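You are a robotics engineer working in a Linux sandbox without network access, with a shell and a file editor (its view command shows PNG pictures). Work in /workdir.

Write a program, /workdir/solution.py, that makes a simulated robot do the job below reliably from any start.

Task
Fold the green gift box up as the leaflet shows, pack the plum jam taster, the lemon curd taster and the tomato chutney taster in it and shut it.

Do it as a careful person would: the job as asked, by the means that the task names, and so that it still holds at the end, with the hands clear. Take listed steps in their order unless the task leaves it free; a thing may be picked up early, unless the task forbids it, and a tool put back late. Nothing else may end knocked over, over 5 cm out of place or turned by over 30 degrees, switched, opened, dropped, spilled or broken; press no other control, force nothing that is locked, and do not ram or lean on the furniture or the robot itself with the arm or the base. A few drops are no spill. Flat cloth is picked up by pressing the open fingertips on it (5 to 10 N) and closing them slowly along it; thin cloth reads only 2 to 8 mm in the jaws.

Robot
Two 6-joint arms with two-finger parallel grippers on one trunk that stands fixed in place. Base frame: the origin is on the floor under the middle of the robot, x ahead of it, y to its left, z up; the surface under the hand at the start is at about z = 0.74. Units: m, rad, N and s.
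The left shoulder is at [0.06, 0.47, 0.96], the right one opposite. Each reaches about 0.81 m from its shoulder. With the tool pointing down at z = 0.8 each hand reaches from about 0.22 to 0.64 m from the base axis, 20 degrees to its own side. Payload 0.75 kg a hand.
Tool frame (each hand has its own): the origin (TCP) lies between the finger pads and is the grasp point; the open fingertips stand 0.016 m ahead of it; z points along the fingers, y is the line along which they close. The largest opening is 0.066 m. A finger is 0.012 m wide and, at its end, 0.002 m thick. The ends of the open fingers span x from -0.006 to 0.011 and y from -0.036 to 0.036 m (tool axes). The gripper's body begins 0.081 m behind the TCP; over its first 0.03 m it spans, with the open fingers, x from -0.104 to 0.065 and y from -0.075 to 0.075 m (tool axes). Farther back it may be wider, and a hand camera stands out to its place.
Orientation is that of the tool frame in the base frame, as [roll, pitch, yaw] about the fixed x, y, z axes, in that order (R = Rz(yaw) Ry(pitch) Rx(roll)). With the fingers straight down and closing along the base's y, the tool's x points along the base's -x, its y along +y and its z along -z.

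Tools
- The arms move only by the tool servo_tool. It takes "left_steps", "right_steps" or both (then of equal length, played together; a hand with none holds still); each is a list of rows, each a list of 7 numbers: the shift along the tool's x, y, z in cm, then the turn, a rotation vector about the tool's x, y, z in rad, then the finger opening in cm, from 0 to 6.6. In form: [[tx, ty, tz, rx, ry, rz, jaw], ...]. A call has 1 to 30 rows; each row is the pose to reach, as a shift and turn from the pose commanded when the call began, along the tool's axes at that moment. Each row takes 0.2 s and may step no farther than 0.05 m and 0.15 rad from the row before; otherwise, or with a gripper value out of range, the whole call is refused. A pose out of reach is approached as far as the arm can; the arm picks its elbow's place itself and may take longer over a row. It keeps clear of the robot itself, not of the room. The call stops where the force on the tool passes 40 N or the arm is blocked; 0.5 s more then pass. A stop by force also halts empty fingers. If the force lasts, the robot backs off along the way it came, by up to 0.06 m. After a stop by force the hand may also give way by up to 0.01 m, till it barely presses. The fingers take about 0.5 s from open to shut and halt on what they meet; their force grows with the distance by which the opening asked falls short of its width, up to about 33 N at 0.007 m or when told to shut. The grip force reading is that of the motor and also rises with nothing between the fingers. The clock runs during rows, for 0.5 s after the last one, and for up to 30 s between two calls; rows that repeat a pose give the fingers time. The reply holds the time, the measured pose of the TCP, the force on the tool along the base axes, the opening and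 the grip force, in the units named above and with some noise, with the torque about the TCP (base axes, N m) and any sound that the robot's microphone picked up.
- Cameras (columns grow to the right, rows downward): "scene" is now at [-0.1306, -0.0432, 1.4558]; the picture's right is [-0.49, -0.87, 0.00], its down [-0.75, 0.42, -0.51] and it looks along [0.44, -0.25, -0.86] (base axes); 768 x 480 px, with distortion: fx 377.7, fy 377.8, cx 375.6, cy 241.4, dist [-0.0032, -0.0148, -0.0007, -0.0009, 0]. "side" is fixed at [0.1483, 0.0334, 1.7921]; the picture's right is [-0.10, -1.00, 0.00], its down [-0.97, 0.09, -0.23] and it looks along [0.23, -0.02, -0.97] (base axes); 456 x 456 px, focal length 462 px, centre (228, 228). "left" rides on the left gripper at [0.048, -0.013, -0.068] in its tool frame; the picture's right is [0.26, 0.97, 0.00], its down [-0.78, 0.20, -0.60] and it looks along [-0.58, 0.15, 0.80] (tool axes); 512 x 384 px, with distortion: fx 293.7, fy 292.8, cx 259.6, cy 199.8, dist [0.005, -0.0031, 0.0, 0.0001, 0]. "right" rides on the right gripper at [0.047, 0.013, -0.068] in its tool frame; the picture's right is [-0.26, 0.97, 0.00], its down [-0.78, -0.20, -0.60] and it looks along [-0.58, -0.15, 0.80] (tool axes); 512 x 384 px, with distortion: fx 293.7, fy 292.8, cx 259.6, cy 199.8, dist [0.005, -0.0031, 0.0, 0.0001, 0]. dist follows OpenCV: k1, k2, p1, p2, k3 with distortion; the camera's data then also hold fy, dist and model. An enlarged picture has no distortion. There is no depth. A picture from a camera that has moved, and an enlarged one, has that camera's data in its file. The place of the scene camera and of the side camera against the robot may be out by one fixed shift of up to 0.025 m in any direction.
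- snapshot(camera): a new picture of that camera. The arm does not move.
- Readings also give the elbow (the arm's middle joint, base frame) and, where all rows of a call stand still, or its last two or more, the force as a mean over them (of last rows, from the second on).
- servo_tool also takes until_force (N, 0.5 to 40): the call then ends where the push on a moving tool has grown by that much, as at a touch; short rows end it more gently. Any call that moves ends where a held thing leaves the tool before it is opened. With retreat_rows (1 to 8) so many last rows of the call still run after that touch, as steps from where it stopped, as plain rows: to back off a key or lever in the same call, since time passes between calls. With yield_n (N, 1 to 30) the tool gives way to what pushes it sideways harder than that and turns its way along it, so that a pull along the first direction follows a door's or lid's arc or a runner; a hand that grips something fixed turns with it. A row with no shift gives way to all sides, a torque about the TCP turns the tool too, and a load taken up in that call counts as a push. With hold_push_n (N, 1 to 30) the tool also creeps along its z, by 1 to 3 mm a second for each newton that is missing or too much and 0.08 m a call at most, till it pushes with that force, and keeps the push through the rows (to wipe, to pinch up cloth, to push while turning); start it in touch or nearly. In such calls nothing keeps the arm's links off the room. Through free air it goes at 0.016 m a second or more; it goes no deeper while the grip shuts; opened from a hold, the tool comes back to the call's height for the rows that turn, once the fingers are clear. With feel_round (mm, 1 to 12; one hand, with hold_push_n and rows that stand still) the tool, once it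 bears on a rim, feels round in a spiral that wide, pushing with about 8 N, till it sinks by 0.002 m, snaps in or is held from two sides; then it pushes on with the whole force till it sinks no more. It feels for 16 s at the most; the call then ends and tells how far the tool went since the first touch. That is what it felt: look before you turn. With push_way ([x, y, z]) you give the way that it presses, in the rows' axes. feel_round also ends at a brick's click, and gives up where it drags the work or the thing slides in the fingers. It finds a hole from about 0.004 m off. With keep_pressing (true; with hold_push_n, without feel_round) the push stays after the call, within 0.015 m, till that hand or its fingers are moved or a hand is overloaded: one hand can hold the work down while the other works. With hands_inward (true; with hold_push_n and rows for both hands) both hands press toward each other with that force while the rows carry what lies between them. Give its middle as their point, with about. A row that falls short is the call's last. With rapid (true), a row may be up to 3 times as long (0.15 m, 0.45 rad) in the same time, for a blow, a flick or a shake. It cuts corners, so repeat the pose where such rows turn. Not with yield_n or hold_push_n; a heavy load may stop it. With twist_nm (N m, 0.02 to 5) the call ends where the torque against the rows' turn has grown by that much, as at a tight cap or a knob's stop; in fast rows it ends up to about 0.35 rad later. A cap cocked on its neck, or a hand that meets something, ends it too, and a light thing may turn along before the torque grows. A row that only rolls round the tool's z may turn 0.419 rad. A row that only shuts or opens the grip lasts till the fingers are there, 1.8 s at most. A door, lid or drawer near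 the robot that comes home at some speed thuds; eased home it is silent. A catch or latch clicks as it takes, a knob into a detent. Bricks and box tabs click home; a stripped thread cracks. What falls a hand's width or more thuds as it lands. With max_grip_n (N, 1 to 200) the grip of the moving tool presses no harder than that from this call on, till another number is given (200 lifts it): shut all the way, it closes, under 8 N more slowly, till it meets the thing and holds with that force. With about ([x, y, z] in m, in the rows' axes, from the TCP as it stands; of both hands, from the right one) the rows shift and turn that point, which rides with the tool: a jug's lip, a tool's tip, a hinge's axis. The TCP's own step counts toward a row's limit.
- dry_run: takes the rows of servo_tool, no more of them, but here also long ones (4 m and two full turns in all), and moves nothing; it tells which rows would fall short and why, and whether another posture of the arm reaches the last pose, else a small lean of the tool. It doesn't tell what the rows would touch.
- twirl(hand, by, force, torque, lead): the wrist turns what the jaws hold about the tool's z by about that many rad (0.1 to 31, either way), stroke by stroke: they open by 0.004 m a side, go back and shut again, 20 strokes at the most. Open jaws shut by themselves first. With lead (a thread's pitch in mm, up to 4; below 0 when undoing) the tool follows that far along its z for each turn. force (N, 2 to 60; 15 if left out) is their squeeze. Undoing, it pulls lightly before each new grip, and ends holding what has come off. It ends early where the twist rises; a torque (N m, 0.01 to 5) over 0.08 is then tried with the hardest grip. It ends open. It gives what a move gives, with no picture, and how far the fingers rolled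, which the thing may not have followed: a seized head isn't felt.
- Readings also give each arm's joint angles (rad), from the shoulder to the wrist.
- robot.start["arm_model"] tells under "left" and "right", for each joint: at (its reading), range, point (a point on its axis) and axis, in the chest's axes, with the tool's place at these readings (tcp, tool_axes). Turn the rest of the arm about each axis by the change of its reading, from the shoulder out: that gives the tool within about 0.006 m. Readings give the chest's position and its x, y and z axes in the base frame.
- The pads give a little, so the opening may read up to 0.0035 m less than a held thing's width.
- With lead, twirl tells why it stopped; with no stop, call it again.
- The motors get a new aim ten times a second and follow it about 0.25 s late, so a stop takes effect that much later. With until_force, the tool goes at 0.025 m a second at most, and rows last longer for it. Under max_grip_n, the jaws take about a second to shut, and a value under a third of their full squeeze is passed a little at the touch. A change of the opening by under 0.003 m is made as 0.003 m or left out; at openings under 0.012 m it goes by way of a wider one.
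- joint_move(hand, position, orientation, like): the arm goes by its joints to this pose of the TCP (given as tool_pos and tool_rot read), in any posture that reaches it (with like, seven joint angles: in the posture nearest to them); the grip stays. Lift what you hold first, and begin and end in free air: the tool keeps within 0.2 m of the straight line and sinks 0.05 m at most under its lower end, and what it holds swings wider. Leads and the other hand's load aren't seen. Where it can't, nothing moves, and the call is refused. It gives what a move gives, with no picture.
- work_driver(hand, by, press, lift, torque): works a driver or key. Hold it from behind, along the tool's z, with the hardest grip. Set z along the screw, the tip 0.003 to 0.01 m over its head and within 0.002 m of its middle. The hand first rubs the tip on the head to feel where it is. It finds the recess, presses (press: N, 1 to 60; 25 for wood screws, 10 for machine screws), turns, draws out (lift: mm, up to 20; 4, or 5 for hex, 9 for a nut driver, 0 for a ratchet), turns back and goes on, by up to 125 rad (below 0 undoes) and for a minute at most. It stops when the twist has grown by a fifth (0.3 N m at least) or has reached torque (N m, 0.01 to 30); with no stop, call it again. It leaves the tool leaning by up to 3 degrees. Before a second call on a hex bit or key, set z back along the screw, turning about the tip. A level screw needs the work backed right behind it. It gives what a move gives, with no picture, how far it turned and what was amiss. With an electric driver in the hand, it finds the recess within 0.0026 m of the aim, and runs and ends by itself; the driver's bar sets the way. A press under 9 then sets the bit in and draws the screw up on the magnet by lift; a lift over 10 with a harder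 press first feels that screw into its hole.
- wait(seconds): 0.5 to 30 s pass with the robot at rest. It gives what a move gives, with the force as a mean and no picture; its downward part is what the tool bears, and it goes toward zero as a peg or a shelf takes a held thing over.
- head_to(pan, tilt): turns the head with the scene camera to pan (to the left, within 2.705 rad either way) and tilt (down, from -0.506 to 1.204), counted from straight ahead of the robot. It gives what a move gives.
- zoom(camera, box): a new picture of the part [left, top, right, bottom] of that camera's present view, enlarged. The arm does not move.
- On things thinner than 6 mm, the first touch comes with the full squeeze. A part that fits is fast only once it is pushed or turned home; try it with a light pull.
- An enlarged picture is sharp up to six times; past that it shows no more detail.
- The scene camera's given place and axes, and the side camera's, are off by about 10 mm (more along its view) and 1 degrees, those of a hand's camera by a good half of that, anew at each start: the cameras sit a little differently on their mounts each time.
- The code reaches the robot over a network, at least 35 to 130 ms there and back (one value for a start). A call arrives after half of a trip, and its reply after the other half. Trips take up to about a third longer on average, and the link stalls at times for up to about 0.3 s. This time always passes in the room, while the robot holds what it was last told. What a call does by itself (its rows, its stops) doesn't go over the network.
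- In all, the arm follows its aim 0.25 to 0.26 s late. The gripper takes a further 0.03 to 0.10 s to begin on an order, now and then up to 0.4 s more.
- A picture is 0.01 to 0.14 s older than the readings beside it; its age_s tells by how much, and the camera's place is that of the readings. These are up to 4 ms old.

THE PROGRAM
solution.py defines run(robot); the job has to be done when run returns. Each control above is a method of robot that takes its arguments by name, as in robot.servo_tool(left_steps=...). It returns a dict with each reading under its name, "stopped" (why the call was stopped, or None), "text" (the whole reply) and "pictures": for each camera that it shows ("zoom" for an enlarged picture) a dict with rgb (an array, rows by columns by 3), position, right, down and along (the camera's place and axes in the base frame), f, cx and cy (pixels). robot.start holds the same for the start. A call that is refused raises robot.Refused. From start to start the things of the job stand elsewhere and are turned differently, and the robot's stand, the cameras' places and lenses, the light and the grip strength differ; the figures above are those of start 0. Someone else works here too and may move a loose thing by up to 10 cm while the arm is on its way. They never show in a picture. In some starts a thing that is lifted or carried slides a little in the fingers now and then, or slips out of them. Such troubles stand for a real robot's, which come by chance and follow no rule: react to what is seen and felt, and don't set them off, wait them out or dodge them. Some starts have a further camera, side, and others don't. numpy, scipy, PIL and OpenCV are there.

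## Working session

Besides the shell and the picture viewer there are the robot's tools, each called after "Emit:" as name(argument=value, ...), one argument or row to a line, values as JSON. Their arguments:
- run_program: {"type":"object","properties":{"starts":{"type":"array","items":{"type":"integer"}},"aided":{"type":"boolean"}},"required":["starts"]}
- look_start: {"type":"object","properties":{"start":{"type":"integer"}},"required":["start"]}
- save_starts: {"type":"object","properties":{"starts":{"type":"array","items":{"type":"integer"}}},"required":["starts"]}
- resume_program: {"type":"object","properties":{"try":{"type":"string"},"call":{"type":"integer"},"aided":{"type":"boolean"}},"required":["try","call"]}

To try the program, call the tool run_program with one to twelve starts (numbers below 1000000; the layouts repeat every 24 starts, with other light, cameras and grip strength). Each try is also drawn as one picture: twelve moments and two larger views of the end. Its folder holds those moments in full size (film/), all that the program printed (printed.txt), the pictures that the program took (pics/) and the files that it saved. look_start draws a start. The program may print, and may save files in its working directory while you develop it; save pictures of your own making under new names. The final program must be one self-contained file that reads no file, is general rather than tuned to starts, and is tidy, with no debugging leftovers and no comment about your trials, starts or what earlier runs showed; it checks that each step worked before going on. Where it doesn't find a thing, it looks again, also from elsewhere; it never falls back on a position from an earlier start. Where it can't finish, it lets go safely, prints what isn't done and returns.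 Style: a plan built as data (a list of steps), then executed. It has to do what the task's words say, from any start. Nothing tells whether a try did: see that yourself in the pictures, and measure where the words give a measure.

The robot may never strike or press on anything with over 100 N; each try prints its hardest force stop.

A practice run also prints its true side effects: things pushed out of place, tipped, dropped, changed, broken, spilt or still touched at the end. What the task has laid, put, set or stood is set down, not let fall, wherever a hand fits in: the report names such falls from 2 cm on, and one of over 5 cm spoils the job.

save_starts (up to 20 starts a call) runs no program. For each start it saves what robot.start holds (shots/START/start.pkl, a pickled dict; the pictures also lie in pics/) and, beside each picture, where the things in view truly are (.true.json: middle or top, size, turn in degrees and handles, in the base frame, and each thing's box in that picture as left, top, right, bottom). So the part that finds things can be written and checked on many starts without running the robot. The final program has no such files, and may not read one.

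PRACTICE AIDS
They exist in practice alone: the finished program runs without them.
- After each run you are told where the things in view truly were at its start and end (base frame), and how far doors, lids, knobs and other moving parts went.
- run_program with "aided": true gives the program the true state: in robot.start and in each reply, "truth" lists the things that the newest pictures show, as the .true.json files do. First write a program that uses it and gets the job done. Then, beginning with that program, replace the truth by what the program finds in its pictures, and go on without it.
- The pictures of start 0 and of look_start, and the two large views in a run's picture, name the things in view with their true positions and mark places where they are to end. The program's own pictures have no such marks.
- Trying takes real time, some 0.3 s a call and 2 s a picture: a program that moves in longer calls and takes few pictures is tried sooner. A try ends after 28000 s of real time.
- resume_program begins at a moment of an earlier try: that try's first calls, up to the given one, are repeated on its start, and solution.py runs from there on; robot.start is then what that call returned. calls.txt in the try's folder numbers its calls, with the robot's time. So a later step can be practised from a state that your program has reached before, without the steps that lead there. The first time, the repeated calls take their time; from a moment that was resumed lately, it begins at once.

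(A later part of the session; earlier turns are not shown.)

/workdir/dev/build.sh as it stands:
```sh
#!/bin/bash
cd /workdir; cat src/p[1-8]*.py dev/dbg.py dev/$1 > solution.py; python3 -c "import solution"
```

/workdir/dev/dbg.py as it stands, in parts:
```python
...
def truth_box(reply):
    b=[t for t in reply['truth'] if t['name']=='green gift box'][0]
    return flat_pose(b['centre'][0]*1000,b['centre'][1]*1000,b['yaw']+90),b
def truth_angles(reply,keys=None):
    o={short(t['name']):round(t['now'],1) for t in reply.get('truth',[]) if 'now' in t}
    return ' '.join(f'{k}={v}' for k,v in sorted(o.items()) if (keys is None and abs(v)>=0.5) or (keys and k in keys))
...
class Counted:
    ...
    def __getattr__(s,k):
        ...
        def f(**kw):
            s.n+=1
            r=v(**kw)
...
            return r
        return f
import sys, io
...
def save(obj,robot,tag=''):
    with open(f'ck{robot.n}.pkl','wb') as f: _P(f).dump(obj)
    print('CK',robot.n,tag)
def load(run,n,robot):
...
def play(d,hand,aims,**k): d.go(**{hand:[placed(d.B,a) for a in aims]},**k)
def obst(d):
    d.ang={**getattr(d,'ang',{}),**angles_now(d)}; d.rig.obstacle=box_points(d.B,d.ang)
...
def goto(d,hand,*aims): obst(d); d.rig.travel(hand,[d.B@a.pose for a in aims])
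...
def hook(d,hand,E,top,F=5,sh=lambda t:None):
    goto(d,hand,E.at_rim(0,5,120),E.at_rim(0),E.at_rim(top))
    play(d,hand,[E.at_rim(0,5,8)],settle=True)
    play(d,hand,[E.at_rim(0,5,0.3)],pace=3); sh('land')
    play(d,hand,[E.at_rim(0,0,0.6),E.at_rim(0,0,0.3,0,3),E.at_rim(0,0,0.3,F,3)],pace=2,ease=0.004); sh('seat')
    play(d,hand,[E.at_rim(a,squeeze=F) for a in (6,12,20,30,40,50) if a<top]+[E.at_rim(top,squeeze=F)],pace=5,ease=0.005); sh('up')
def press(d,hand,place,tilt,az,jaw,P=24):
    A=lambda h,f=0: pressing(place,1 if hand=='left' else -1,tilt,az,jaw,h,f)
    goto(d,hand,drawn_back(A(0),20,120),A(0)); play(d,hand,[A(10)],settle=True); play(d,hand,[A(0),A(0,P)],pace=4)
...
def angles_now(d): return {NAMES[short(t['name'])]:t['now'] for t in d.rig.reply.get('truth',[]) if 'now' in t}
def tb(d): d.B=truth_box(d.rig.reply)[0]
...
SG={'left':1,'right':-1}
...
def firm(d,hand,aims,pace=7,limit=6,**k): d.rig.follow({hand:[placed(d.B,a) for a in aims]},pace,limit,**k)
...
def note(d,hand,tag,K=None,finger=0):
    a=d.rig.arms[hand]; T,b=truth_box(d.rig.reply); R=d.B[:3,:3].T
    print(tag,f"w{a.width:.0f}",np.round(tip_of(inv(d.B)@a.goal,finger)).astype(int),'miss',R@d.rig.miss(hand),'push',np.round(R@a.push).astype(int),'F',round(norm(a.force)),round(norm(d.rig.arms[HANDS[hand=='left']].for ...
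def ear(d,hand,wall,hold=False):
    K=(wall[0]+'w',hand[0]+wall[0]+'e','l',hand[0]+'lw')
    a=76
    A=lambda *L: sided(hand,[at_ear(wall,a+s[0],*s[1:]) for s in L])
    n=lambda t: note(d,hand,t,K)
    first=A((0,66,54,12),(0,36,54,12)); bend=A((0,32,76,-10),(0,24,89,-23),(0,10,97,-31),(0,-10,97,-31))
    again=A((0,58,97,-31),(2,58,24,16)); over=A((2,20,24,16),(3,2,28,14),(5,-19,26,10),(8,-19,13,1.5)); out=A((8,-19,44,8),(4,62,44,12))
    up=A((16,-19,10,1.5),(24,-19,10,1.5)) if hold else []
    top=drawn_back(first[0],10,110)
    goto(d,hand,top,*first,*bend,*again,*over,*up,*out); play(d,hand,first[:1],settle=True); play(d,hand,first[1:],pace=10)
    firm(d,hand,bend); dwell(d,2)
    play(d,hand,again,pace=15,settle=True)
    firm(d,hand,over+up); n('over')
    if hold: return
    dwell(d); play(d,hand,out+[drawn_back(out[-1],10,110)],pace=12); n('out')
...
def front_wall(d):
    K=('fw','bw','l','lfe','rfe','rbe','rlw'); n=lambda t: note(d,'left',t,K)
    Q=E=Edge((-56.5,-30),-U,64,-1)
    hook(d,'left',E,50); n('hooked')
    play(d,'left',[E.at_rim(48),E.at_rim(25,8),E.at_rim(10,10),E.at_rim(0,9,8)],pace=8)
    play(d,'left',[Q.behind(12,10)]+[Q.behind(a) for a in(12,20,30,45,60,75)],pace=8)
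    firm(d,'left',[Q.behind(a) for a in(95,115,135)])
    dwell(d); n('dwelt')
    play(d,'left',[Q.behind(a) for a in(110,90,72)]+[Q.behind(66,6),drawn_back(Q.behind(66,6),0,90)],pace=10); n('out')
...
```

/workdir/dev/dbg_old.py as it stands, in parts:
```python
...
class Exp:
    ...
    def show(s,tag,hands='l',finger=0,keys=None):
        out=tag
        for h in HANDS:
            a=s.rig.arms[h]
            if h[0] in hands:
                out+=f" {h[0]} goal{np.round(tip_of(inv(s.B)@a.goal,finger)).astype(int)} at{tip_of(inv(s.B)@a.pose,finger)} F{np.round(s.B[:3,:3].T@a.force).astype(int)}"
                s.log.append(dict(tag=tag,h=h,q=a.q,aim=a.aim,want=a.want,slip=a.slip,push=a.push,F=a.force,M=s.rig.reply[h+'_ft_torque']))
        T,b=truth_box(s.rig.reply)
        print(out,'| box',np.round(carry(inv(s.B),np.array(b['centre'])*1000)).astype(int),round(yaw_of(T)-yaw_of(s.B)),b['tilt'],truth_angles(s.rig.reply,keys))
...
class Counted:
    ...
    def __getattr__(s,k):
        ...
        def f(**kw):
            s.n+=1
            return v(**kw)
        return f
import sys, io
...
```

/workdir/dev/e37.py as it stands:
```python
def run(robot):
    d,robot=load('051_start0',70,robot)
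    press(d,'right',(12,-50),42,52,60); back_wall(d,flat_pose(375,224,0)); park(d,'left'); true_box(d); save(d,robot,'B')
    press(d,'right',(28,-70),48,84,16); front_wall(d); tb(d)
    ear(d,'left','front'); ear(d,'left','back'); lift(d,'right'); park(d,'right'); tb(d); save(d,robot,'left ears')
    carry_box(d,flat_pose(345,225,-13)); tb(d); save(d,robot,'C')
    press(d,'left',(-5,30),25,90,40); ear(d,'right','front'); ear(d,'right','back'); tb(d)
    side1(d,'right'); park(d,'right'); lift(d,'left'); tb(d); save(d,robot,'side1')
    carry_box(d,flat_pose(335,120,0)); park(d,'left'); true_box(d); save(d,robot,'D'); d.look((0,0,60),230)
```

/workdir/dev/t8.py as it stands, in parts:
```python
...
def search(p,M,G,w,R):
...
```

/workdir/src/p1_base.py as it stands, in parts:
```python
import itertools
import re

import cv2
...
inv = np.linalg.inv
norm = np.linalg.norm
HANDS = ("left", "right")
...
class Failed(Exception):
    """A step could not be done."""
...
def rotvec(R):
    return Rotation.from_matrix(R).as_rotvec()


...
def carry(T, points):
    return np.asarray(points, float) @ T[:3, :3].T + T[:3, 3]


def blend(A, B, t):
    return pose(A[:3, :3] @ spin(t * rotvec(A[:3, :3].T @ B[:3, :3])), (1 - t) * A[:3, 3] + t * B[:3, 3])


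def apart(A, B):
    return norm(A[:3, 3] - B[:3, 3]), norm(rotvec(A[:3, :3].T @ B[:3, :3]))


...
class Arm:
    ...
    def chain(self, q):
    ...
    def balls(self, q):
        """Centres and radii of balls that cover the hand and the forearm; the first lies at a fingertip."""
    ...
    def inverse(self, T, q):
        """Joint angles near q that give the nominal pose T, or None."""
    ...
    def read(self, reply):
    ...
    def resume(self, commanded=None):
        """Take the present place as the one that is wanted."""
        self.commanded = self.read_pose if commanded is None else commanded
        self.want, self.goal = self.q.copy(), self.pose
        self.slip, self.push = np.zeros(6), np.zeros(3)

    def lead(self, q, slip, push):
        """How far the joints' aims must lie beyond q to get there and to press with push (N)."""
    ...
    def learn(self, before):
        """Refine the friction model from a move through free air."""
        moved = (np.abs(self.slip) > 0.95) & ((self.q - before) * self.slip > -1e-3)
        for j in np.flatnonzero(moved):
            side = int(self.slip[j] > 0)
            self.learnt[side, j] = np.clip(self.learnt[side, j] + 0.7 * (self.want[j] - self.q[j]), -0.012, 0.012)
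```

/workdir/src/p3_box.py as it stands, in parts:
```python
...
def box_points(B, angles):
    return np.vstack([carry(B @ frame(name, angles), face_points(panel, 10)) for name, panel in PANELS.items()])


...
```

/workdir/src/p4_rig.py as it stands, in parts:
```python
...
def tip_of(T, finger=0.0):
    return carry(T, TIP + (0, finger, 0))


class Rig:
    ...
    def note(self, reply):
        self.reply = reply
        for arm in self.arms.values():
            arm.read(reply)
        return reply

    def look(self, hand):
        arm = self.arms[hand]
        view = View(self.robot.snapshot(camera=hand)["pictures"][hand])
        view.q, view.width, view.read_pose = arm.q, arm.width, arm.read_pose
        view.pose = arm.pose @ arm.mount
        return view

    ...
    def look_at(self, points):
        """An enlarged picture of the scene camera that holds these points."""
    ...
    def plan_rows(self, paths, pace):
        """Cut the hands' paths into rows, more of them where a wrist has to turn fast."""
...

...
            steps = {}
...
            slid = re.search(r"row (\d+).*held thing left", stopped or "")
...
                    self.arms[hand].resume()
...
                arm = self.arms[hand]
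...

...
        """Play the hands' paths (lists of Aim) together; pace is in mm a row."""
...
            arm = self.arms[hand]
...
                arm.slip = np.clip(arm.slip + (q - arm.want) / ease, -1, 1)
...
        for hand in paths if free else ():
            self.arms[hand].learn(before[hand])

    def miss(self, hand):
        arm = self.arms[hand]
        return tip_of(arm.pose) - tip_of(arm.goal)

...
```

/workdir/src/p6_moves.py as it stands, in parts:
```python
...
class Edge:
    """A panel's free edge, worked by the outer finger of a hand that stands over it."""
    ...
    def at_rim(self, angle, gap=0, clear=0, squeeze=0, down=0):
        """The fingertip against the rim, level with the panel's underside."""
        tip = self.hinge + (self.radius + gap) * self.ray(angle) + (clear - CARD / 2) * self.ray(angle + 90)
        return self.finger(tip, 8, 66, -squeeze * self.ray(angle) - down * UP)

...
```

```bash
cd /workdir && python3 - <<'E'
p='src/p4_rig.py'; s=open(p).read()
a=s.index("    def move(self"); b=s.index("    def miss(")
s=s[:a]+'''    def send(self, orders, holding):
        """Give the hands their rows of (commanded pose, opening); card that slides out of the jaws doesn't end them."""
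        while any(orders.values()):
            gaps = [apart(self.arms[hand].commanded, rows[0][0]) for hand, rows in orders.items()]
            count = 1 + int(max(max(d / 48, a / 0.14) for d, a in gaps))
            steps = {}
            for hand, rows in orders.items():
                origin = self.arms[hand].commanded
                rows[:0] = [(blend(origin, rows[0][0], t / count), rows[0][1]) for t in range(1, count)]
                shifts = [(inv(origin) @ T, jaw) for T, jaw in rows[:30]]
                steps[hand + "_steps"] = [[*(T[:3, 3] / 10), *rotvec(T[:3, :3]), jaw / 10] for T, jaw in shifts]
            stopped = self.note(self.robot.servo_tool(**steps))["stopped"]
            slid = re.search(r"row (\\d+).*held thing left", stopped or "")
            if stopped and (holding or not slid):
                for hand in orders:
                    self.arms[hand].resume()
                raise Failed(f"a move was {stopped}")
            for hand, rows in orders.items():
                arm = self.arms[hand]
                arm.commanded = arm.read_pose if stopped else rows[:30][-1][0]
                del rows[:int(slid[1]) - 1 if stopped else 30]

    def move(self, paths, pace=30.0, free=False, ease=0.001, holding=False):
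        """Play the hands' paths (lists of Aim) together; pace is in mm a row."""
        orders, before = {hand: [] for hand in paths}, {hand: self.arms[hand].q for hand in paths}
        for hand, rows in self.plan_rows(paths, pace).items():
            arm = self.arms[hand]
            for arm.goal, q, arm.jaw, arm.push in rows:
                arm.slip = np.clip(arm.slip + (q - arm.want) / ease, -1, 1)
                arm.want = q
                orders[hand].append((arm.chain(q + arm.lead(q, arm.slip, arm.push))[0], arm.jaw))
        self.send(orders, holding)
        for hand in paths if free else ():
            self.arms[hand].learn(before[hand])

'''+s[b:]
open(p,'w').write(s)
p='src/p1_base.py'; s=open(p).read()
s=s.replace("import itertools\n","import itertools\nimport re\n").replace("        self.aim = self.inverse(self.commanded, self.q)\n","")
open(p,'w').write(s)
p='dev/dbg.py'; s=open(p).read()
s=s.replace("aim=a.aim,","")
s=s.replace("""'F',round(norm(a.force)),""","""'F',round(norm(a.force)),round(norm(d.rig.arms[HANDS[hand=='left']].force)),""")
s=s.replace("""            s.n+=1
            return v(**kw)""","""            s.n+=1
            r=v(**kw)
            if r.get('stopped'): print('STOP',s.n,r['stopped'][:70])
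            return r""")
open(p,'w').write(s)
E
dev/build.sh e37.py
```

```text
(no output)
```

Emit:
resume_program(
  try="051_start0",
  call=70,
  aided=true,
)

```text
start 0: the program ran to its end; ended at 557 s after 289 calls; force stops 0; side effects: none; picture: runs/053_start0/film.png
truly, at the start (base frame, m): green gift box middle [0.322, 0.047, 0.741], turned -105.0 degrees; plum jam taster middle [0.404, -0.336, 0.764], turned 13.0 degrees; green gift box inside top [0.326, 0.046, 0.743], turned -105.0 degrees; lemon curd taster middle [0.39, -0.274, 0.764], turned 13.0 degrees; tomato chutney taster middle [0.376, -0.213, 0.764], turned 13.0 degrees; green gift box back wall middle [0.408, 0.024, 0.741], turned to -0.0 degrees (shut 90.0, open 0.0); green gift box right back ear middle [0.377, -0.087, 0.741], turned to 0.0 degrees (shut 90.0, open 0.0); green gift box right outer wall middle [0.29, -0.075, 0.741], turned to -0.0 degrees (shut 90.0, open 0.0); taster tray middle [0.39, -0.274, 0.746], turned 13.0 degrees; green gift box right wall top middle [0.281, -0.11, 0.741], turned to 0.0 degrees (shut 90.0, open 0.0); green gift box front wall middle [0.236, 0.069, 0.741], turned to 0.0 degrees (shut 90.0, open 0.0); green gift box lid middle [0.493, 0.002, 0.741], turned to -0.0 degrees (shut 90.0, open 0.0); green gift box right front ear middle [0.208, -0.042, 0.741], turned to -0.0 degrees (shut 90.0, open 0.0); green gift box right lid wing middle [0.466, -0.1, 0.741], turned to 0.0 degrees (shut 90.0, open 0.0); green gift box right inner wall middle [0.272, -0.144, 0.741], turned to 0.0 degrees (shut 90.0, open 0.0); green gift box left back ear middle [0.436, 0.136, 0.741], turned to 0.0 degrees (shut 90.0, open 0.0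)
truly, at the end (base frame, m): green gift box middle [0.382, 0.224, 0.741], turned -91.0 degrees; plum jam taster middle [0.404, -0.336, 0.764], turned 13.0 degrees; green gift box inside top [0.386, 0.224, 0.743], turned -91.0 degrees; lemon curd taster middle [0.39, -0.274, 0.764], turned 13.0 degrees; tomato chutney taster middle [0.376, -0.213, 0.764], turned 13.0 degrees; green gift box left lid wing middle [0.475, 0.328, 0.856], turned to -0.2 degrees (shut 90.0, open 0.0); green gift box left inner wall middle [0.386, 0.421, 0.743], turned to -0.0 degrees (shut 90.0, open 0.0); green gift box left wall top middle [0.385, 0.386, 0.742], turned to 0.8 degrees (shut 90.0, open 0.0); green gift box left back ear middle [0.428, 0.326, 0.777], turned to 60.4 degrees (shut 90.0, open 0.0); green gift box tuck flap middle [0.498, 0.222, 0.936], turned to 0.0 degrees (shut 90.0, open 0.0); green gift box left front ear middle [0.297, 0.341, 0.742], turned to 1.1 degrees (shut 90.0, open 0.0); green gift box left outer wall middle [0.385, 0.35, 0.742], turned to 0.3 degrees (shut 90.0, open 0.0); green gift box lid middle [0.473, 0.222, 0.856], turned to -1.5 degrees (shut 90.0, open 0.0); taster tray middle [0.39, -0.274, 0.746], turned 13.0 degrees; green gift box back wall middle [0.447, 0.223, 0.773], turned to 73.9 degrees (shut 90.0, open 0.0); green gift box front wall middle [0.293, 0.226, 0.742], turned to 0.1 degrees (shut 90.0, open 0.0)
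truly, parts that move: green gift box back wall turns from 90 (shut) to 0 (open) degrees: -0 at the start, -0 to 130.9 on the way, 73.9 at the end; green gift box right back ear turns from 90 (shut) to 0 (open) degrees: 0 at the start, 0 to 148.8 on the way, 88 at the end; green gift box right outer wall turns from 90 (shut) to 0 (open) degrees: -0 at the start, -0.1 to 86.9 on the way, 48.3 at the end; green gift box right wall top turns from 90 (shut) to 0 (open) degrees: 0 at the start, 0 to 16.5 on the way, 5.4 at the end; green gift box front wall turns from 90 (shut) to 0 (open) degrees: 0 at the start, 0 to 0.1 on the way, 0.1 at the end; green gift box lid turns from 90 (shut) to 0 (open) degrees: -0 at the start, -4.2 to 0.4 on the way, -1.5 at the end; green gift box right front ear turns from 90 (shut) to 0 (open) degrees: -0 at the start, -0 to 0.6 on the way, 0.5 at the end; green gift box right lid wing turns from 90 (shut) to 0 (open) degrees: 0 at the start, -10.6 to 1.4 on the way, 1.4 at the end
 0 0] F 3 1 box [-6  2  2] -2 0 bw=73.9 l=0.3 lbe=9.3 llw=-0.2
box [369. 226.] -2.0
CK 136 B
hooked w66 [-66 -30  54] miss [ 7.1  3.4 -1.8] push [ 3  0 -4] F 3 24 box [4 3 1] -1 0 bw=72.2 fw=0.1 l=0.3 lfe=1.3 rbe=0.0 rfe=0.6 rlw=-0.0
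dwelt w44 [  3 -30  49] miss [ 0.9 -0.4 -0.3] push [-3  2  5] F 3 25 box [4 3 1] -1 0 bw=72.2 fw=0.1 l=0.3 rbe=0.0 rfe=0.6 rlw=-0.0
out w66 [-55 -30 150] miss [ 0.  -2.2  0.4] push [0 0 0] F 2 25 box [4 3 1] -1 0 bw=72.1 fw=0.1 l=0.3 rbe=0.0 rfe=0.6 rlw=-0.0
over w15 [-55  71  44] miss [-0.3 -0.6  0. ] push [-2  0  3] F 1 24 box [0 0 1] 0 0 fw=0.1 lfe=1.2
out w55 [-50 157 164] miss [ 1.6  0.1 -1.2] push [0 0 0] F 2 25 box [0 0 1] 0 0 fw=0.1 l=0.3 llw=-0.2
over w15 [56 71 50] miss [ 5.7 10.1  1.7] push [-1 -6 -2] F 13 25 box [ 1 -8  1] -1 0 bw=80.4 l=-1.0 lbe=104.6 llw=-0.2
out w55 [ 49 161 165] miss [ 0.3  0.6 -1.6] push [0 0 0] F 3 25 box [ 2 -8  1] -1 0 bw=72.2 l=-1.1 lbe=60.5 llw=-0.2
CK 230 left ears
grip w0 [-67  25  42] miss [ 0.2  0.  -0.1] push [0 0 0] F 2 2 box [0 0 1] 0 0 fw=0.1
carried w0 [-67  25  42] miss [-1.2 -0.   0.2] push [0 0 0] F 3 2 box [34  7  1] 11 0 fw=0.1
off w36 [-75  34 155] miss [1.8 1.9 0.1] push [0 0 0] F 2 3 box [34  7  1] 11 0 fw=0.1
CK 243 C
over w15 [-55 -71  44] miss [ 0.2  1.  -1. ] push [-1 -2  2] F 8 29 box [1 0 1] 0 0 fw=0.1 l=-1.1 rfe=0.5
out w55 [ -50 -157  164] miss [ 1.7  1.8 -0.8] push [0 0 0] F 2 29 box [1 0 1] 0 0 fw=0.1 l=-1.1
over w14 [ 56 -71  50] miss [ 5.1 -4.1 -1.8] push [-2  2  2] F 11 32 box [0 0 1] 0 0 bw=81.1 l=-3.9 rbe=148.7 rlw=-0.7
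out w55 [  49 -161  165] miss [ 0.3 -0.3  1. ] push [0 0 0] F 7 30 box [1 1 1] 1 0 bw=74.0 l=-1.5 rbe=88.0 rlw=1.4
hooked w64 [   5 -166   58] miss [ 1.7 -2.6  0.6] push [ 0  3 -4] F 12 30 box [0 0 1] 0 0 bw=74.0 fw=0.1 rbe=88.0 riw=37.8 row=-0.0 rwt=16.5
off w64 [   5 -206  117] miss [-0.1 -1.2  2.1] push [0 0 0] F 2 29 box [0 0 1] 0 0 bw=74.0 fw=0.1 rbe=88.0 riw=17.9 rwt=4.3
dwelt w58 [  5 -96  84] miss [-2.8  2.  -0.8] push [ 0 -1  1] F 3 29 box [1 0 1] 0 0 bw=74.0 fw=0.1 rbe=88.5 riw=28.9 row=86.9 rwt=11.3
out w30 [   5 -200  155] miss [1.4 1.  3. ] push [0 0 0] F 2 29 box [1 0 1] 0 0 bw=74.0 fw=0.1 rbe=88.0 riw=19.0 rwt=5.4
CK 346 side1
grip w0 [-67  25  42] miss [-0.7 -0.4  0.8] push [0 0 0] F 2 3 box [0 0 1] 0 0 fw=0.1
carried w0 [-67  25  42] miss [-0.3  1.1 -0.8] push [0 0 0] F 4 2 box [ 47 104   1] -1 0 fw=0.1
off w36 [-75  34 155] miss [ 0.3 -1.5 -0.1] push [0 0 0] F 2 2 box [ 47 104   1] -1 0 fw=0.1
box [382. 224.] -1.0
CK 358 D
```

```bash
cd /workdir && head -12 runs/053_start0/printed.txt | cut -c1-160; cat > dev/e38.py <<'E'
def run(robot):
    d,robot=load('053_start0',136,robot); tb(d)
    press(d,'right',(28,-70),48,84,16); note(d,'right','pin',('fw','bw')); save(d,robot,'pin')
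    E=Edge((-56.5,-30),-U,64,-1)
    def sh(t):
        note(d,'left',t,('fw',),-33); print('   ',[l for l in d.rig.reply['text'].split('\n') if 'short' in l or 'row' in l]); d.rig.look('left')
    hook(d,'left',E,50,sh=sh)
E
dev/build.sh e38.py
```

```text
off w66 [ 85 122  18] miss [-0.6  0.1 -0.8] push [0 0 0] F 3 25 box [0 0 1] 0 0 bw=-0.0 lbe=17.0 llw=0.0
in w60 [102  81  28] miss [-0.8  3.4  1.2] push [0 0 0] F 4 25 box [0 0 1] 0 0 bw=0.0 l=-0.0 lbe=27.4 llw=0.0
up w8 [58 70 47] miss [-0.4 -1.4  0.3] push [-2 -2  0] F 9 28 box [ 0 -1  1] 0 0 bw=87.2 l=0.2 lbe=8.7 llw=0.0
grip w3 [60 70 47] miss [-1.5 -0.6  0.7] push [ -4   0 -12] F 17 24 box [-1  0  1] 0 0 bw=86.3 l=0.4 lbe=1.3 llw=-0.2
alone w2 [60 70 47] miss [-2.7 -0.7  0.2] push [ -4   0 -12] F 18 4 box [-9  4  2] -4 0 bw=84.9 l=0.4 lbe=5.7 llw=-0.2
dwelt w2 [27 70 36] miss [ 0.9  1.6 -0.7] push [ 3 -3 -9] F 11 2 box [-7  5  1] -5 0 bw=130.9 l=0.3 lbe=0.4 llw=-0.2
back w2 [64 70 46] miss [-0.7 -0.1 -0.1] push [0 0 0] F 3 2 box [-6  2  5] -3 2 bw=79.3 l=0.3 lbe=8.2 llw=-0.2
carried w2 [64 70 46] miss [-1.9  0.1  0.1] push [0 0 0] F 3 1 box [-7  2  5] -3 2 bw=78.7 l=0.3 lbe=7.6 llw=-0.2
off w30 [ 58 160 139] miss [-1.3  1.1  0.6] push [0 0 0] F 3 1 box [-6  2  2] -2 0 bw=73.9 l=0.3 lbe=9.3 llw=-0.2
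box [369. 226.] -2.0
CK 136 B
hooked w66 [-66 -30  54] miss [ 7.1  3.4 -1.8] push [ 3  0 -4] F 3 24 box [4 3 1] -1 0 bw=72.2 fw=0.1 l=0.3 lfe=1.3 rbe=0.0 rfe=0.6 rlw=-0.0
```

Emit:
resume_program(
  try="053_start0",
  call=136,
  aided=true,
)

```text
start 0: the program ran to its end; ended at 227 s after 17 calls; force stops 0; side effects: gift is still touched; picture: runs/054_start0/film.png
truly, at the start (base frame, m): green gift box middle [0.322, 0.047, 0.741], turned -105.0 degrees; plum jam taster middle [0.404, -0.336, 0.764], turned 13.0 degrees; green gift box inside top [0.326, 0.046, 0.743], turned -105.0 degrees; lemon curd taster middle [0.39, -0.274, 0.764], turned 13.0 degrees; tomato chutney taster middle [0.376, -0.213, 0.764], turned 13.0 degrees; green gift box back wall middle [0.408, 0.024, 0.741], turned to -0.0 degrees (shut 90.0, open 0.0); green gift box right back ear middle [0.377, -0.087, 0.741], turned to 0.0 degrees (shut 90.0, open 0.0); green gift box right outer wall middle [0.29, -0.075, 0.741], turned to -0.0 degrees (shut 90.0, open 0.0); taster tray middle [0.39, -0.274, 0.746], turned 13.0 degrees; green gift box right wall top middle [0.281, -0.11, 0.741], turned to 0.0 degrees (shut 90.0, open 0.0); green gift box front wall middle [0.236, 0.069, 0.741], turned to 0.0 degrees (shut 90.0, open 0.0); green gift box lid middle [0.493, 0.002, 0.741], turned to -0.0 degrees (shut 90.0, open 0.0); green gift box right front ear middle [0.208, -0.042, 0.741], turned to -0.0 degrees (shut 90.0, open 0.0); green gift box right lid wing middle [0.466, -0.1, 0.741], turned to 0.0 degrees (shut 90.0, open 0.0); green gift box right inner wall middle [0.272, -0.144, 0.741], turned to 0.0 degrees (shut 90.0, open 0.0); green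 gift box left back ear middle [0.436, 0.136, 0.741], turned to 0.0 degrees (shut 90.0, open 0.0)
truly, at the end (base frame, m): green gift box middle [0.373, 0.229, 0.741], turned -93.0 degrees; plum jam taster middle [0.404, -0.336, 0.764], turned 13.0 degrees; green gift box inside top [0.377, 0.229, 0.743], turned -93.0 degrees; lemon curd taster middle [0.39, -0.274, 0.764], turned 13.0 degrees; tomato chutney taster middle [0.376, -0.213, 0.764], turned 13.0 degrees; green gift box right back ear middle [0.432, 0.111, 0.771], turned to 0.0 degrees (shut 90.0, open 0.0); green gift box right outer wall middle [0.365, 0.104, 0.742], turned to 0.0 degrees (shut 90.0, open 0.0); green gift box front wall middle [0.284, 0.234, 0.742], turned to 0.1 degrees (shut 90.0, open 0.0); green gift box right wall top middle [0.363, 0.068, 0.742], turned to 0.3 degrees (shut 90.0, open 0.0); green gift box back wall middle [0.439, 0.225, 0.773], turned to 72.1 degrees (shut 90.0, open 0.0); green gift box right front ear middle [0.278, 0.12, 0.742], turned to 0.6 degrees (shut 90.0, open 0.0); green gift box right inner wall middle [0.361, 0.033, 0.742], turned to 0.0 degrees (shut 90.0, open 0.0); green gift box right lid wing middle [0.459, 0.118, 0.856], turned to 0.0 degrees (shut 90.0, open 0.0); green gift box lid middle [0.466, 0.224, 0.856], turned to 0.3 degrees (shut 90.0, open 0.0); green gift box left front ear middle [0.292, 0.349, 0.742], turned to 1.3 degrees (shut 90.0, open 0.0); green gift box left outer wall middle [0.38, 0.355, 0.742], turned to 0.1 degrees (shut 90.0, open 0.0)
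truly, parts that move: green gift box back wall turns from 90 (shut) to 0 (open) degrees: -0 at the start, -0 to 130.9 on the way, 72.1 at the end; green gift box right back ear turns from 90 (shut) to 0 (open) degrees: 0 at the start, 0 to 0 on the way, 0 at the end; green gift box right outer wall turns from 90 (shut) to 0 (open) degrees: -0 at the start, -0.1 to 0.7 on the way, 0 at the end; green gift box right wall top turns from 90 (shut) to 0 (open) degrees: 0 at the start, 0 to 0.3 on the way, 0.3 at the end; green gift box front wall turns from 90 (shut) to 0 (open) degrees: 0 at the start, 0 to 0.1 on the way, 0.1 at the end; green gift box lid turns from 90 (shut) to 0 (open) degrees: -0 at the start, -0.6 to 0.4 on the way, 0.3 at the end; green gift box right front ear turns from 90 (shut) to 0 (open) degrees: -0 at the start, -0 to 0.6 on the way, 0.6 at the end; green gift box right lid wing turns from 90 (shut) to 0 (open) degrees: 0 at the start, 0 to 0 on the way, 0 at the end
pin w16 [ 28 -70   7] miss [-0.5 -2.3  0.3] push [  0   0 -24] F 26 2 box [0 3 1] 0 0 bw=72.5 fw=-0.0
CK 142 pin
land w66 [-125  -30    0] miss [-0.  -0.   0.2] push [0 0 0] F 6 24 box [0 3 1] 0 0 fw=-0.0
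    []
seat w66 [-120  -30    0] miss [-4.  -0.6 -0.3] push [ 5  0 -3] F 18 24 box [0 3 1] 0 0 fw=-0.0
    []
up w66 [-99 -30  50] miss [ 8.3  4.6 -1.9] push [ 3  0 -4] F 3 24 box [4 3 1] -1 0 fw=0.1
    []
```

```bash
cd /workdir && python3 - <<'E'
p='dev/dbg.py'; s=open(p).read()
s=s.replace("""    play(d,hand,[E.at_rim(0,5,0.3)],pace=3); sh('land')
    play(d,hand,[E.at_rim(0,0,0.6),E.at_rim(0,0,0.3,0,3),E.at_rim(0,0,0.3,F,3)],pace=2,ease=0.004); sh('seat')""",
"""    play(d,hand,[E.at_rim(0,5,0.6)],pace=3); sh('land')
    play(d,hand,[E.at_rim(0,0,0.6,0,1),E.at_rim(0,0,0.6,F,1)],pace=2); sh('in')
    play(d,hand,[E.at_rim(0,0,0.6,F+4,1),E.at_rim(0,0,0.6,F+4,1),E.at_rim(0,0,0.3,F,2)],pace=2,ease=0.004); sh('seat')""")
s=s.replace("""def ear(d,hand,wall,hold=False):""","""def snap(d,tag):
    obst(d); B=truth_box(d.rig.reply)[0]; v=d.rig.look_at(box_points(B,d.ang)[::7])
    pickle.dump(dict(rgb=v.rgb,pose=v.pose,focal=v.focal,centre=v.centre,B=B,ang=dict(d.ang),now=angles_now(d),tilt=truth_box(d.rig.reply)[1]['tilt'],balls=[a.balls(a.q) for a in d.rig.arms.values()]),open(f'snap{d.robot.n}_{tag}.pkl','wb'))
def ear(d,hand,wall,hold=False,each=False):""")
s=s.replace("""    firm(d,hand,over+up); n('over')""","""    for o in over:
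        firm(d,hand,[o])
        if each or o is over[-1]: n('over')
    if each: d.look((40,SG[hand]*80,60),90)""")
s=s.replace("""    hook(d,'left',E,50); n('hooked')""","""    hook(d,'left',E,50,sh=lambda t:note(d,'left',t,('fw',),-33))""")
open(p,'w').write(s)
E
cat > dev/e38.py <<'E'
def run(robot):
    d,robot=load('054_start0',142,robot); tb(d)
    front_wall(d); tb(d); snap(d,'front'); save(d,robot,'front')
    ear(d,'left','front'); tb(d); snap(d,'lfe'); save(d,robot,'lfe')
    ear(d,'left','back',each=True); snap(d,'lbe'); save(d,robot,'lbe')
E
dev/build.sh e38.py
```

```text
(no output)
```

Emit:
resume_program(
  try="054_start0",
  call=142,
  aided=true,
)

```text
start 0: the program ran to its end; ended at 348 s after 85 calls; force stops 0; side effects: gift is still touched; picture: runs/055_start0/film.png
truly, at the start (base frame, m): green gift box middle [0.322, 0.047, 0.741], turned -105.0 degrees; plum jam taster middle [0.404, -0.336, 0.764], turned 13.0 degrees; green gift box inside top [0.326, 0.046, 0.743], turned -105.0 degrees; lemon curd taster middle [0.39, -0.274, 0.764], turned 13.0 degrees; tomato chutney taster middle [0.376, -0.213, 0.764], turned 13.0 degrees; green gift box back wall middle [0.408, 0.024, 0.741], turned to -0.0 degrees (shut 90.0, open 0.0); green gift box right back ear middle [0.377, -0.087, 0.741], turned to 0.0 degrees (shut 90.0, open 0.0); green gift box right outer wall middle [0.29, -0.075, 0.741], turned to -0.0 degrees (shut 90.0, open 0.0); taster tray middle [0.39, -0.274, 0.746], turned 13.0 degrees; green gift box right wall top middle [0.281, -0.11, 0.741], turned to 0.0 degrees (shut 90.0, open 0.0); green gift box front wall middle [0.236, 0.069, 0.741], turned to 0.0 degrees (shut 90.0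, open 0.0); green gift box lid middle [0.493, 0.002, 0.741], turned to -0.0 degrees (shut 90.0, open 0.0); green gift box right front ear middle [0.208, -0.042, 0.741], turned to -0.0 degrees (shut 90.0, open 0.0); green gift box right lid wing middle [0.466, -0.1, 0.741], turned to 0.0 degrees (shut 90.0, open 0.0); green gift box right inner wall middle [0.272, -0.144, 0.741], turned to 0.0 degrees (shut 90.0, open 0.0); green gift box left back ear middle [0.436, 0.136, 0.741], turned to 0.0 degrees (shut 90.0, open 0.0)
truly, at the end (base frame, m): green gift box middle [0.373, 0.229, 0.741], turned -93.0 degrees; plum jam taster middle [0.404, -0.336, 0.764], turned 13.0 degrees; green gift box inside top [0.377, 0.229, 0.743], turned -93.0 degrees; lemon curd taster middle [0.39, -0.274, 0.764], turned 13.0 degrees; tomato chutney taster middle [0.376, -0.213, 0.764], turned 13.0 degrees; green gift box right back ear middle [0.432, 0.11, 0.771], turned to -1.4 degrees (shut 90.0, open 0.0); green gift box right outer wall middle [0.366, 0.103, 0.742], turned to 0.7 degrees (shut 90.0, open 0.0); green gift box right wall top middle [0.363, 0.068, 0.742], turned to 0.3 degrees (shut 90.0, open 0.0); green gift box back wall middle [0.438, 0.225, 0.773], turned to 74.0 degrees (shut 90.0, open 0.0); green gift box left lid wing middle [0.469, 0.33, 0.857], turned to 1.4 degrees (shut 90.0, open 0.0); green gift box right inner wall middle [0.361, 0.032, 0.743], turned to 0.0 degrees (shut 90.0, open 0.0); green gift box right lid wing middle [0.457, 0.118, 0.857], turned to 0.0 degrees (shut 90.0, open 0.0); green gift box right front ear middle [0.279, 0.12, 0.742], turned to 1.4 degrees (shut 90.0, open 0.0); green gift box lid middle [0.463, 0.224, 0.857],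 turned to -0.6 degrees (shut 90.0, open 0.0); green gift box front wall middle [0.284, 0.234, 0.742], turned to 0.1 degrees (shut 90.0, open 0.0); green gift box left back ear middle [0.419, 0.317, 0.778], turned to 89.1 degrees (shut 90.0, open 0.0)
truly, parts that move: green gift box back wall turns from 90 (shut) to 0 (open) degrees: -0 at the start, -0 to 88.3 on the way, 74 at the end; green gift box right back ear turns from 90 (shut) to 0 (open) degrees: 0 at the start, -2.2 to 0 on the way, -1.4 at the end; green gift box right outer wall turns from 90 (shut) to 0 (open) degrees: -0 at the start, -0.1 to 1.3 on the way, 0.7 at the end; green gift box right wall top turns from 90 (shut) to 0 (open) degrees: 0 at the start, 0 to 0.3 on the way, 0.3 at the end; green gift box front wall turns from 90 (shut) to 0 (open) degrees: 0 at the start, 0 to 0.1 on the way, 0.1 at the end; green gift box lid turns from 90 (shut) to 0 (open) degrees: -0 at the start, -0.6 to 0.3 on the way, -0.6 at the end; green gift box right front ear turns from 90 (shut) to 0 (open) degrees: -0 at the start, -0 to 1.4 on the way, 1.4 at the end; green gift box right lid wing turns from 90 (shut) to 0 (open) degrees: 0 at the start, 0 to 0 on the way, 0 at the end
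land w66 [-126  -30    1] miss [ 0.7 -3.7 -0.3] push [0 0 0] F 2 23 box [0 0 1] 0 0 fw=-0.0
in w66 [-120  -30    1] miss [ 2.1 -1.9 -0.2] push [ 5  0 -1] F 10 24 box [1 0 1] 0 0 fw=0.0
seat w66 [-120  -30    0] miss [ 3.5 -0.8 -0.1] push [ 5  0 -2] F 12 24 box [3 0 1] -1 0 fw=-0.0
up w66 [-99 -30  50] miss [ 6.1  3.6 -3. ] push [ 3  0 -4] F 2 25 box [4 0 1] -2 0 fw=0.1
dwelt w44 [  3 -30  49] miss [1.2 0.  0.2] push [-3  2  5] F 3 24 box [4 0 1] -2 0 bw=71.9 fw=0.1 l=0.3 rbe=0.0 rfe=0.6 rlw=0.0
out w66 [-55 -30 150] miss [ 0.6 -1.7 -1. ] push [0 0 0] F 3 24 box [4 0 1] -2 0 bw=71.9 fw=0.1 l=0.3 rbe=0.0 rfe=0.6 rlw=0.0
CK 162 front
over w15 [-55  71  44] miss [ 0.9  0.8 -1.2] push [0 0 0] F 3 24 box [0 0 1] 0 0 fw=0.1 lfe=1.2
out w54 [-50 157 164] miss [0.7 0.6 0.1] push [0 0 0] F 2 24 box [0 0 1] 0 0 fw=0.1 l=0.3 llw=-0.2
CK 196 lfe
over w40 [ 63 110  49] miss [ 0.2  0.1 -0.3] push [0 0 0] F 3 24 box [0 0 1] 0 0 bw=66.1 lbe=68.8 llw=-0.2
over w42 [59 92 50] miss [-0.   0.9 -1. ] push [0 0 0] F 3 24 box [0 0 1] 0 0 bw=66.1 lbe=93.3 llw=-0.2
over w36 [56 71 50] miss [0.5 1.4 0.8] push [-1 -2  2] F 5 25 box [1 0 4] 0 1 bw=73.9 l=-0.2 lbe=123.1 llw=-1.0
over w12 [56 71 50] miss [ 1.1  1.  -0.2] push [0 0 0] F 5 22 box [0 0 2] 0 0 bw=86.2 l=-0.3 lbe=156.9 llw=-0.8
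out w56 [ 49 161 165] miss [ 0.3  0.1 -0.9] push [0 0 0] F 2 24 box [0 0 1] 1 0 bw=74.0 l=-0.6 lbe=89.1 llw=1.4
CK 227 lbe
```

```bash
cd /workdir && cat > dev/e38.py <<'E'
def run(robot):
    d,robot=load('054_start0',142,robot); tb(d)
    E=Edge((-56.5,-30),-U,64,-1); F=5; hand='left'
    def sh(t):
        a=d.rig.arms['left']; print(t,tip_of(inv(d.B)@a.pose,-33),'F',d.B[:3,:3].T@a.force,'w',round(a.width,1),'dq',1000*(a.want-a.q),'slip',a.slip,truth_angles(d.rig.reply,('fw',)),np.round(carry(inv(d.B),np.array(truth_box(d.rig.reply)[1]['centre'])*1000))[:2])
    goto(d,hand,E.at_rim(0,5,120),E.at_rim(0),E.at_rim(50))
    play(d,hand,[E.at_rim(0,5,8)],settle=True); sh('above')
    play(d,hand,[E.at_rim(0,5,0.6)],pace=3); sh('land')
    play(d,hand,[E.at_rim(0,0,0.6,0,1),E.at_rim(0,0,0.6,F,1)],pace=2); sh('in')
    d.rig.look('left'); d.look((-115,-30,0),20)
    for a in(1,2,3,4,6,9): play(d,hand,[E.at_rim(a,squeeze=F)],pace=5,ease=0.005); sh(a)
    d.rig.look('left')
E
dev/build.sh e38.py
```

```text
(no output)
```

Emit:
resume_program(
  try="054_start0",
  call=142,
  aided=true,
)

```text
start 0: the program ran to its end; ended at 228 s after 15 calls; force stops 0; side effects: gift is still touched; gift front is still touched; picture: runs/056_start0/film.png
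truly, at the start (base frame, m): green gift box middle [0.322, 0.047, 0.741], turned -105.0 degrees; plum jam taster middle [0.404, -0.336, 0.764], turned 13.0 degrees; green gift box inside top [0.326, 0.046, 0.743], turned -105.0 degrees; lemon curd taster middle [0.39, -0.274, 0.764], turned 13.0 degrees; tomato chutney taster middle [0.376, -0.213, 0.764], turned 13.0 degrees; green gift box back wall middle [0.408, 0.024, 0.741], turned to -0.0 degrees (shut 90.0, open 0.0); green gift box right back ear middle [0.377, -0.087, 0.741], turned to 0.0 degrees (shut 90.0, open 0.0); green gift box right outer wall middle [0.29, -0.075, 0.741], turned to -0.0 degrees (shut 90.0, open 0.0); taster tray middle [0.39, -0.274, 0.746], turned 13.0 degrees; green gift box right wall top middle [0.281, -0.11, 0.741], turned to 0.0 degrees (shut 90.0, open 0.0); green gift box front wall middle [0.236, 0.069, 0.741], turned to 0.0 degrees (shut 90.0, open 0.0); green gift box lid middle [0.493, 0.002, 0.741], turned to -0.0 degrees (shut 90.0, open 0.0); green gift box right front ear middle [0.208, -0.042, 0.741], turned to -0.0 degrees (shut 90.0, open 0.0); green gift box right lid wing middle [0.466, -0.1, 0.741], turned to 0.0 degrees (shut 90.0, open 0.0); green gift box right inner wall middle [0.272, -0.144, 0.741], turned to 0.0 degrees (shut 90.0, open 0.0); green gift box left back ear middle [0.436, 0.136, 0.741], turned to 0.0 degrees (shut 90.0, open 0.0)
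truly, at the end (base frame, m): green gift box middle [0.371, 0.229, 0.741], turned -92.0 degrees; plum jam taster middle [0.404, -0.336, 0.764], turned 13.0 degrees; green gift box inside top [0.375, 0.228, 0.743], turned -92.0 degrees; lemon curd taster middle [0.39, -0.274, 0.764], turned 13.0 degrees; tomato chutney taster middle [0.376, -0.213, 0.764], turned 13.0 degrees; green gift box front wall middle [0.282, 0.232, 0.745], turned to 6.1 degrees (shut 90.0, open 0.0); green gift box right back ear middle [0.432, 0.111, 0.771], turned to 0.0 degrees (shut 90.0, open 0.0); green gift box right outer wall middle [0.366, 0.103, 0.742], turned to 0.0 degrees (shut 90.0, open 0.0); green gift box right wall top middle [0.364, 0.067, 0.742], turned to 0.3 degrees (shut 90.0, open 0.0); green gift box right front ear middle [0.279, 0.117, 0.745], turned to 0.6 degrees (shut 90.0, open 0.0); green gift box back wall middle [0.437, 0.226, 0.773], turned to 72.3 degrees (shut 90.0, open 0.0); green gift box right inner wall middle [0.363, 0.032, 0.742], turned to 0.0 degrees (shut 90.0, open 0.0); green gift box right lid wing middle [0.459, 0.119, 0.856], turned to 0.0 degrees (shut 90.0, open 0.0); green gift box lid middle [0.463, 0.225, 0.856], turned to 0.3 degrees (shut 90.0, open 0.0); green gift box left front ear middle [0.288, 0.347, 0.745], turned to 1.3 degrees (shut 90.0, open 0.0); green gift box left outer wall middle [0.376, 0.354, 0.742], turned to 0.1 degrees (shut 90.0, open 0.0)
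truly, parts that move: green gift box back wall turns from 90 (shut) to 0 (open) degrees: -0 at the start, -0 to 72.4 on the way, 72.3 at the end; green gift box right back ear turns from 90 (shut) to 0 (open) degrees: 0 at the start, 0 to 0 on the way, 0 at the end; green gift box right outer wall turns from 90 (shut) to 0 (open) degrees: -0 at the start, -0 to -0 on the way, 0 at the end; green gift box right wall top turns from 90 (shut) to 0 (open) degrees: 0 at the start, 0 to 0.3 on the way, 0.3 at the end; green gift box front wall turns from 90 (shut) to 0 (open) degrees: 0 at the start, 0 to 6.1 on the way, 6.1 at the end; green gift box lid turns from 90 (shut) to 0 (open) degrees: -0 at the start, -0 to 0.3 on the way, 0.3 at the end; green gift box right front ear turns from 90 (shut) to 0 (open) degrees: -0 at the start, -0 to 0.6 on the way, 0.6 at the end; green gift box right lid wing turns from 90 (shut) to 0 (open) degrees: 0 at the start, 0 to 0 on the way, 0 at the end
above [-125.5  -29.6    7.1] F [-2.   1.8  0.8] w 66.0 dq [-0.9 -2.7 -0.2  5.5  1.3 -4.2] slip [ 1.   0.8 -1.  -1.   1.   0.6] fw=-0.0 [0. 0.]
land [-125.5  -29.8    0.3] F [-3.2  4.2  5.1] w 66.0 dq [-0.7 -1.7  1.6  0.8 -2.   4.8] slip [ 1.   1.  -0.7 -1.  -1.   1. ] fw=-0.0 [0. 0.]
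in [-122.1  -30.     0.3] F [-11.3   3.4  10.1] w 66.0 dq [-8.  -3.   4.   5.5 -9.6  9.6] slip [-1.  1. -1.  1.  1. -1.] fw=-0.0 [0. 0.]
1 [-120.   -30.2    0.1] F [-9.8  2.   4.4] w 66.0 dq [-2.9 -5.9  5.6  7.4 -2.8  8.9] slip [-1.   0.7 -1.   1.   1.  -1. ] fw=-0.0 [0. 0.]
2 [-119.4  -30.4    0.2] F [-9.   1.8 -1.9] w 66.0 dq [ 0.7 -9.7  6.9  1.9  0.1  9.3] slip [-1.  0. -1.  1.  1. -1.] fw=0.0 [0. 0.]
3 [-119.2  -30.1    1.2] F [-6.8 -0.3 -3.3] w 66.0 dq [ 0.7 -9.7  6.5  5.1  0.3  7.3] slip [-1.  -0.7 -1.   1.   1.  -1. ] fw=0.6 [0. 0.]
4 [-118.4  -29.7    2.9] F [-7.1  0.5 -3.5] w 66.0 dq [ 2.6 -7.9  6.4  6.5 -0.4  9.5] slip [-1. -1. -1.  1.  1. -1.] fw=2.3 [1. 0.]
6 [-117.6  -29.7    4.6] F [-8.5  0.4 -4.1] w 66.0 dq [ 2.3 -9.4  5.9 13.5  3.3  3.7] slip [-1. -1. -1.  1.  1. -1.] fw=3.9 [2. 0.]
9 [-117.3  -29.6    7. ] F [-7.2  1.1 -4.5] w 66.0 dq [  1.6 -11.6   4.9  17.8   6.5  -2.5] slip [-1. -1. -1.  1.  1. -1.] fw=6.1 [2. 0.]
```

```bash
cd /workdir && cat > dev/e38.py <<'E'
def run(robot):
    d,robot=load('054_start0',142,robot); hand='left'
    E=Edge((-56.5,-30),-U,64,-1); tb(d)
    goto(d,hand,E.at_rim(0,5,120),E.at_rim(0),E.at_rim(50))
    fw=lambda: angles_now(d).get('front',np.nan)
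    def at(): return tip_of(inv(d.B)@d.rig.arms['left'].pose,-33)[[0,2]]
    for F,extra,pace,ease in[(5,0,5,.005),(5,0,1,.005),(5,0,5,.001),(5,0,1,.001),(3,3,5,.005),(3,3,1,.005),(3,3,1,.001),(3,0,1,.001),(2,3,1,.001),(5,4,1,.005),(5,4,5,.005),(5,0,5,.005)]:
        tb(d); B0=d.B
        play(d,hand,[E.at_rim(0,5,8)],settle=True)
        play(d,hand,[E.at_rim(0,5,0.6)],pace=3)
        play(d,hand,[E.at_rim(0,0,0.6,0,1),E.at_rim(0,0,0.6,F,1)]+[E.at_rim(0,0,0.6,F+extra,1),E.at_rim(0,0,0.6,F,1)]*(extra>0),pace=2); s=at(); f=d.rig.arms['left'].force
        play(d,hand,[E.at_rim(a,squeeze=F) for a in(6,10)],pace=pace,ease=ease)
        print((F,extra,pace,ease),'seat',s,np.round(f),'up',at(),'fw',round(fw(),1),'box',round((inv(B0)@truth_box(d.rig.reply)[0])[0,3]))
        play(d,hand,[E.at_rim(10,3,14),E.at_rim(0,-14,20)]); play(d,hand,[E.at_rim(0,-14,3,0,3)],pace=5); play(d,hand,[E.at_rim(0,-14,12)])
E
dev/build.sh e38.py
```

```text
(no output)
```

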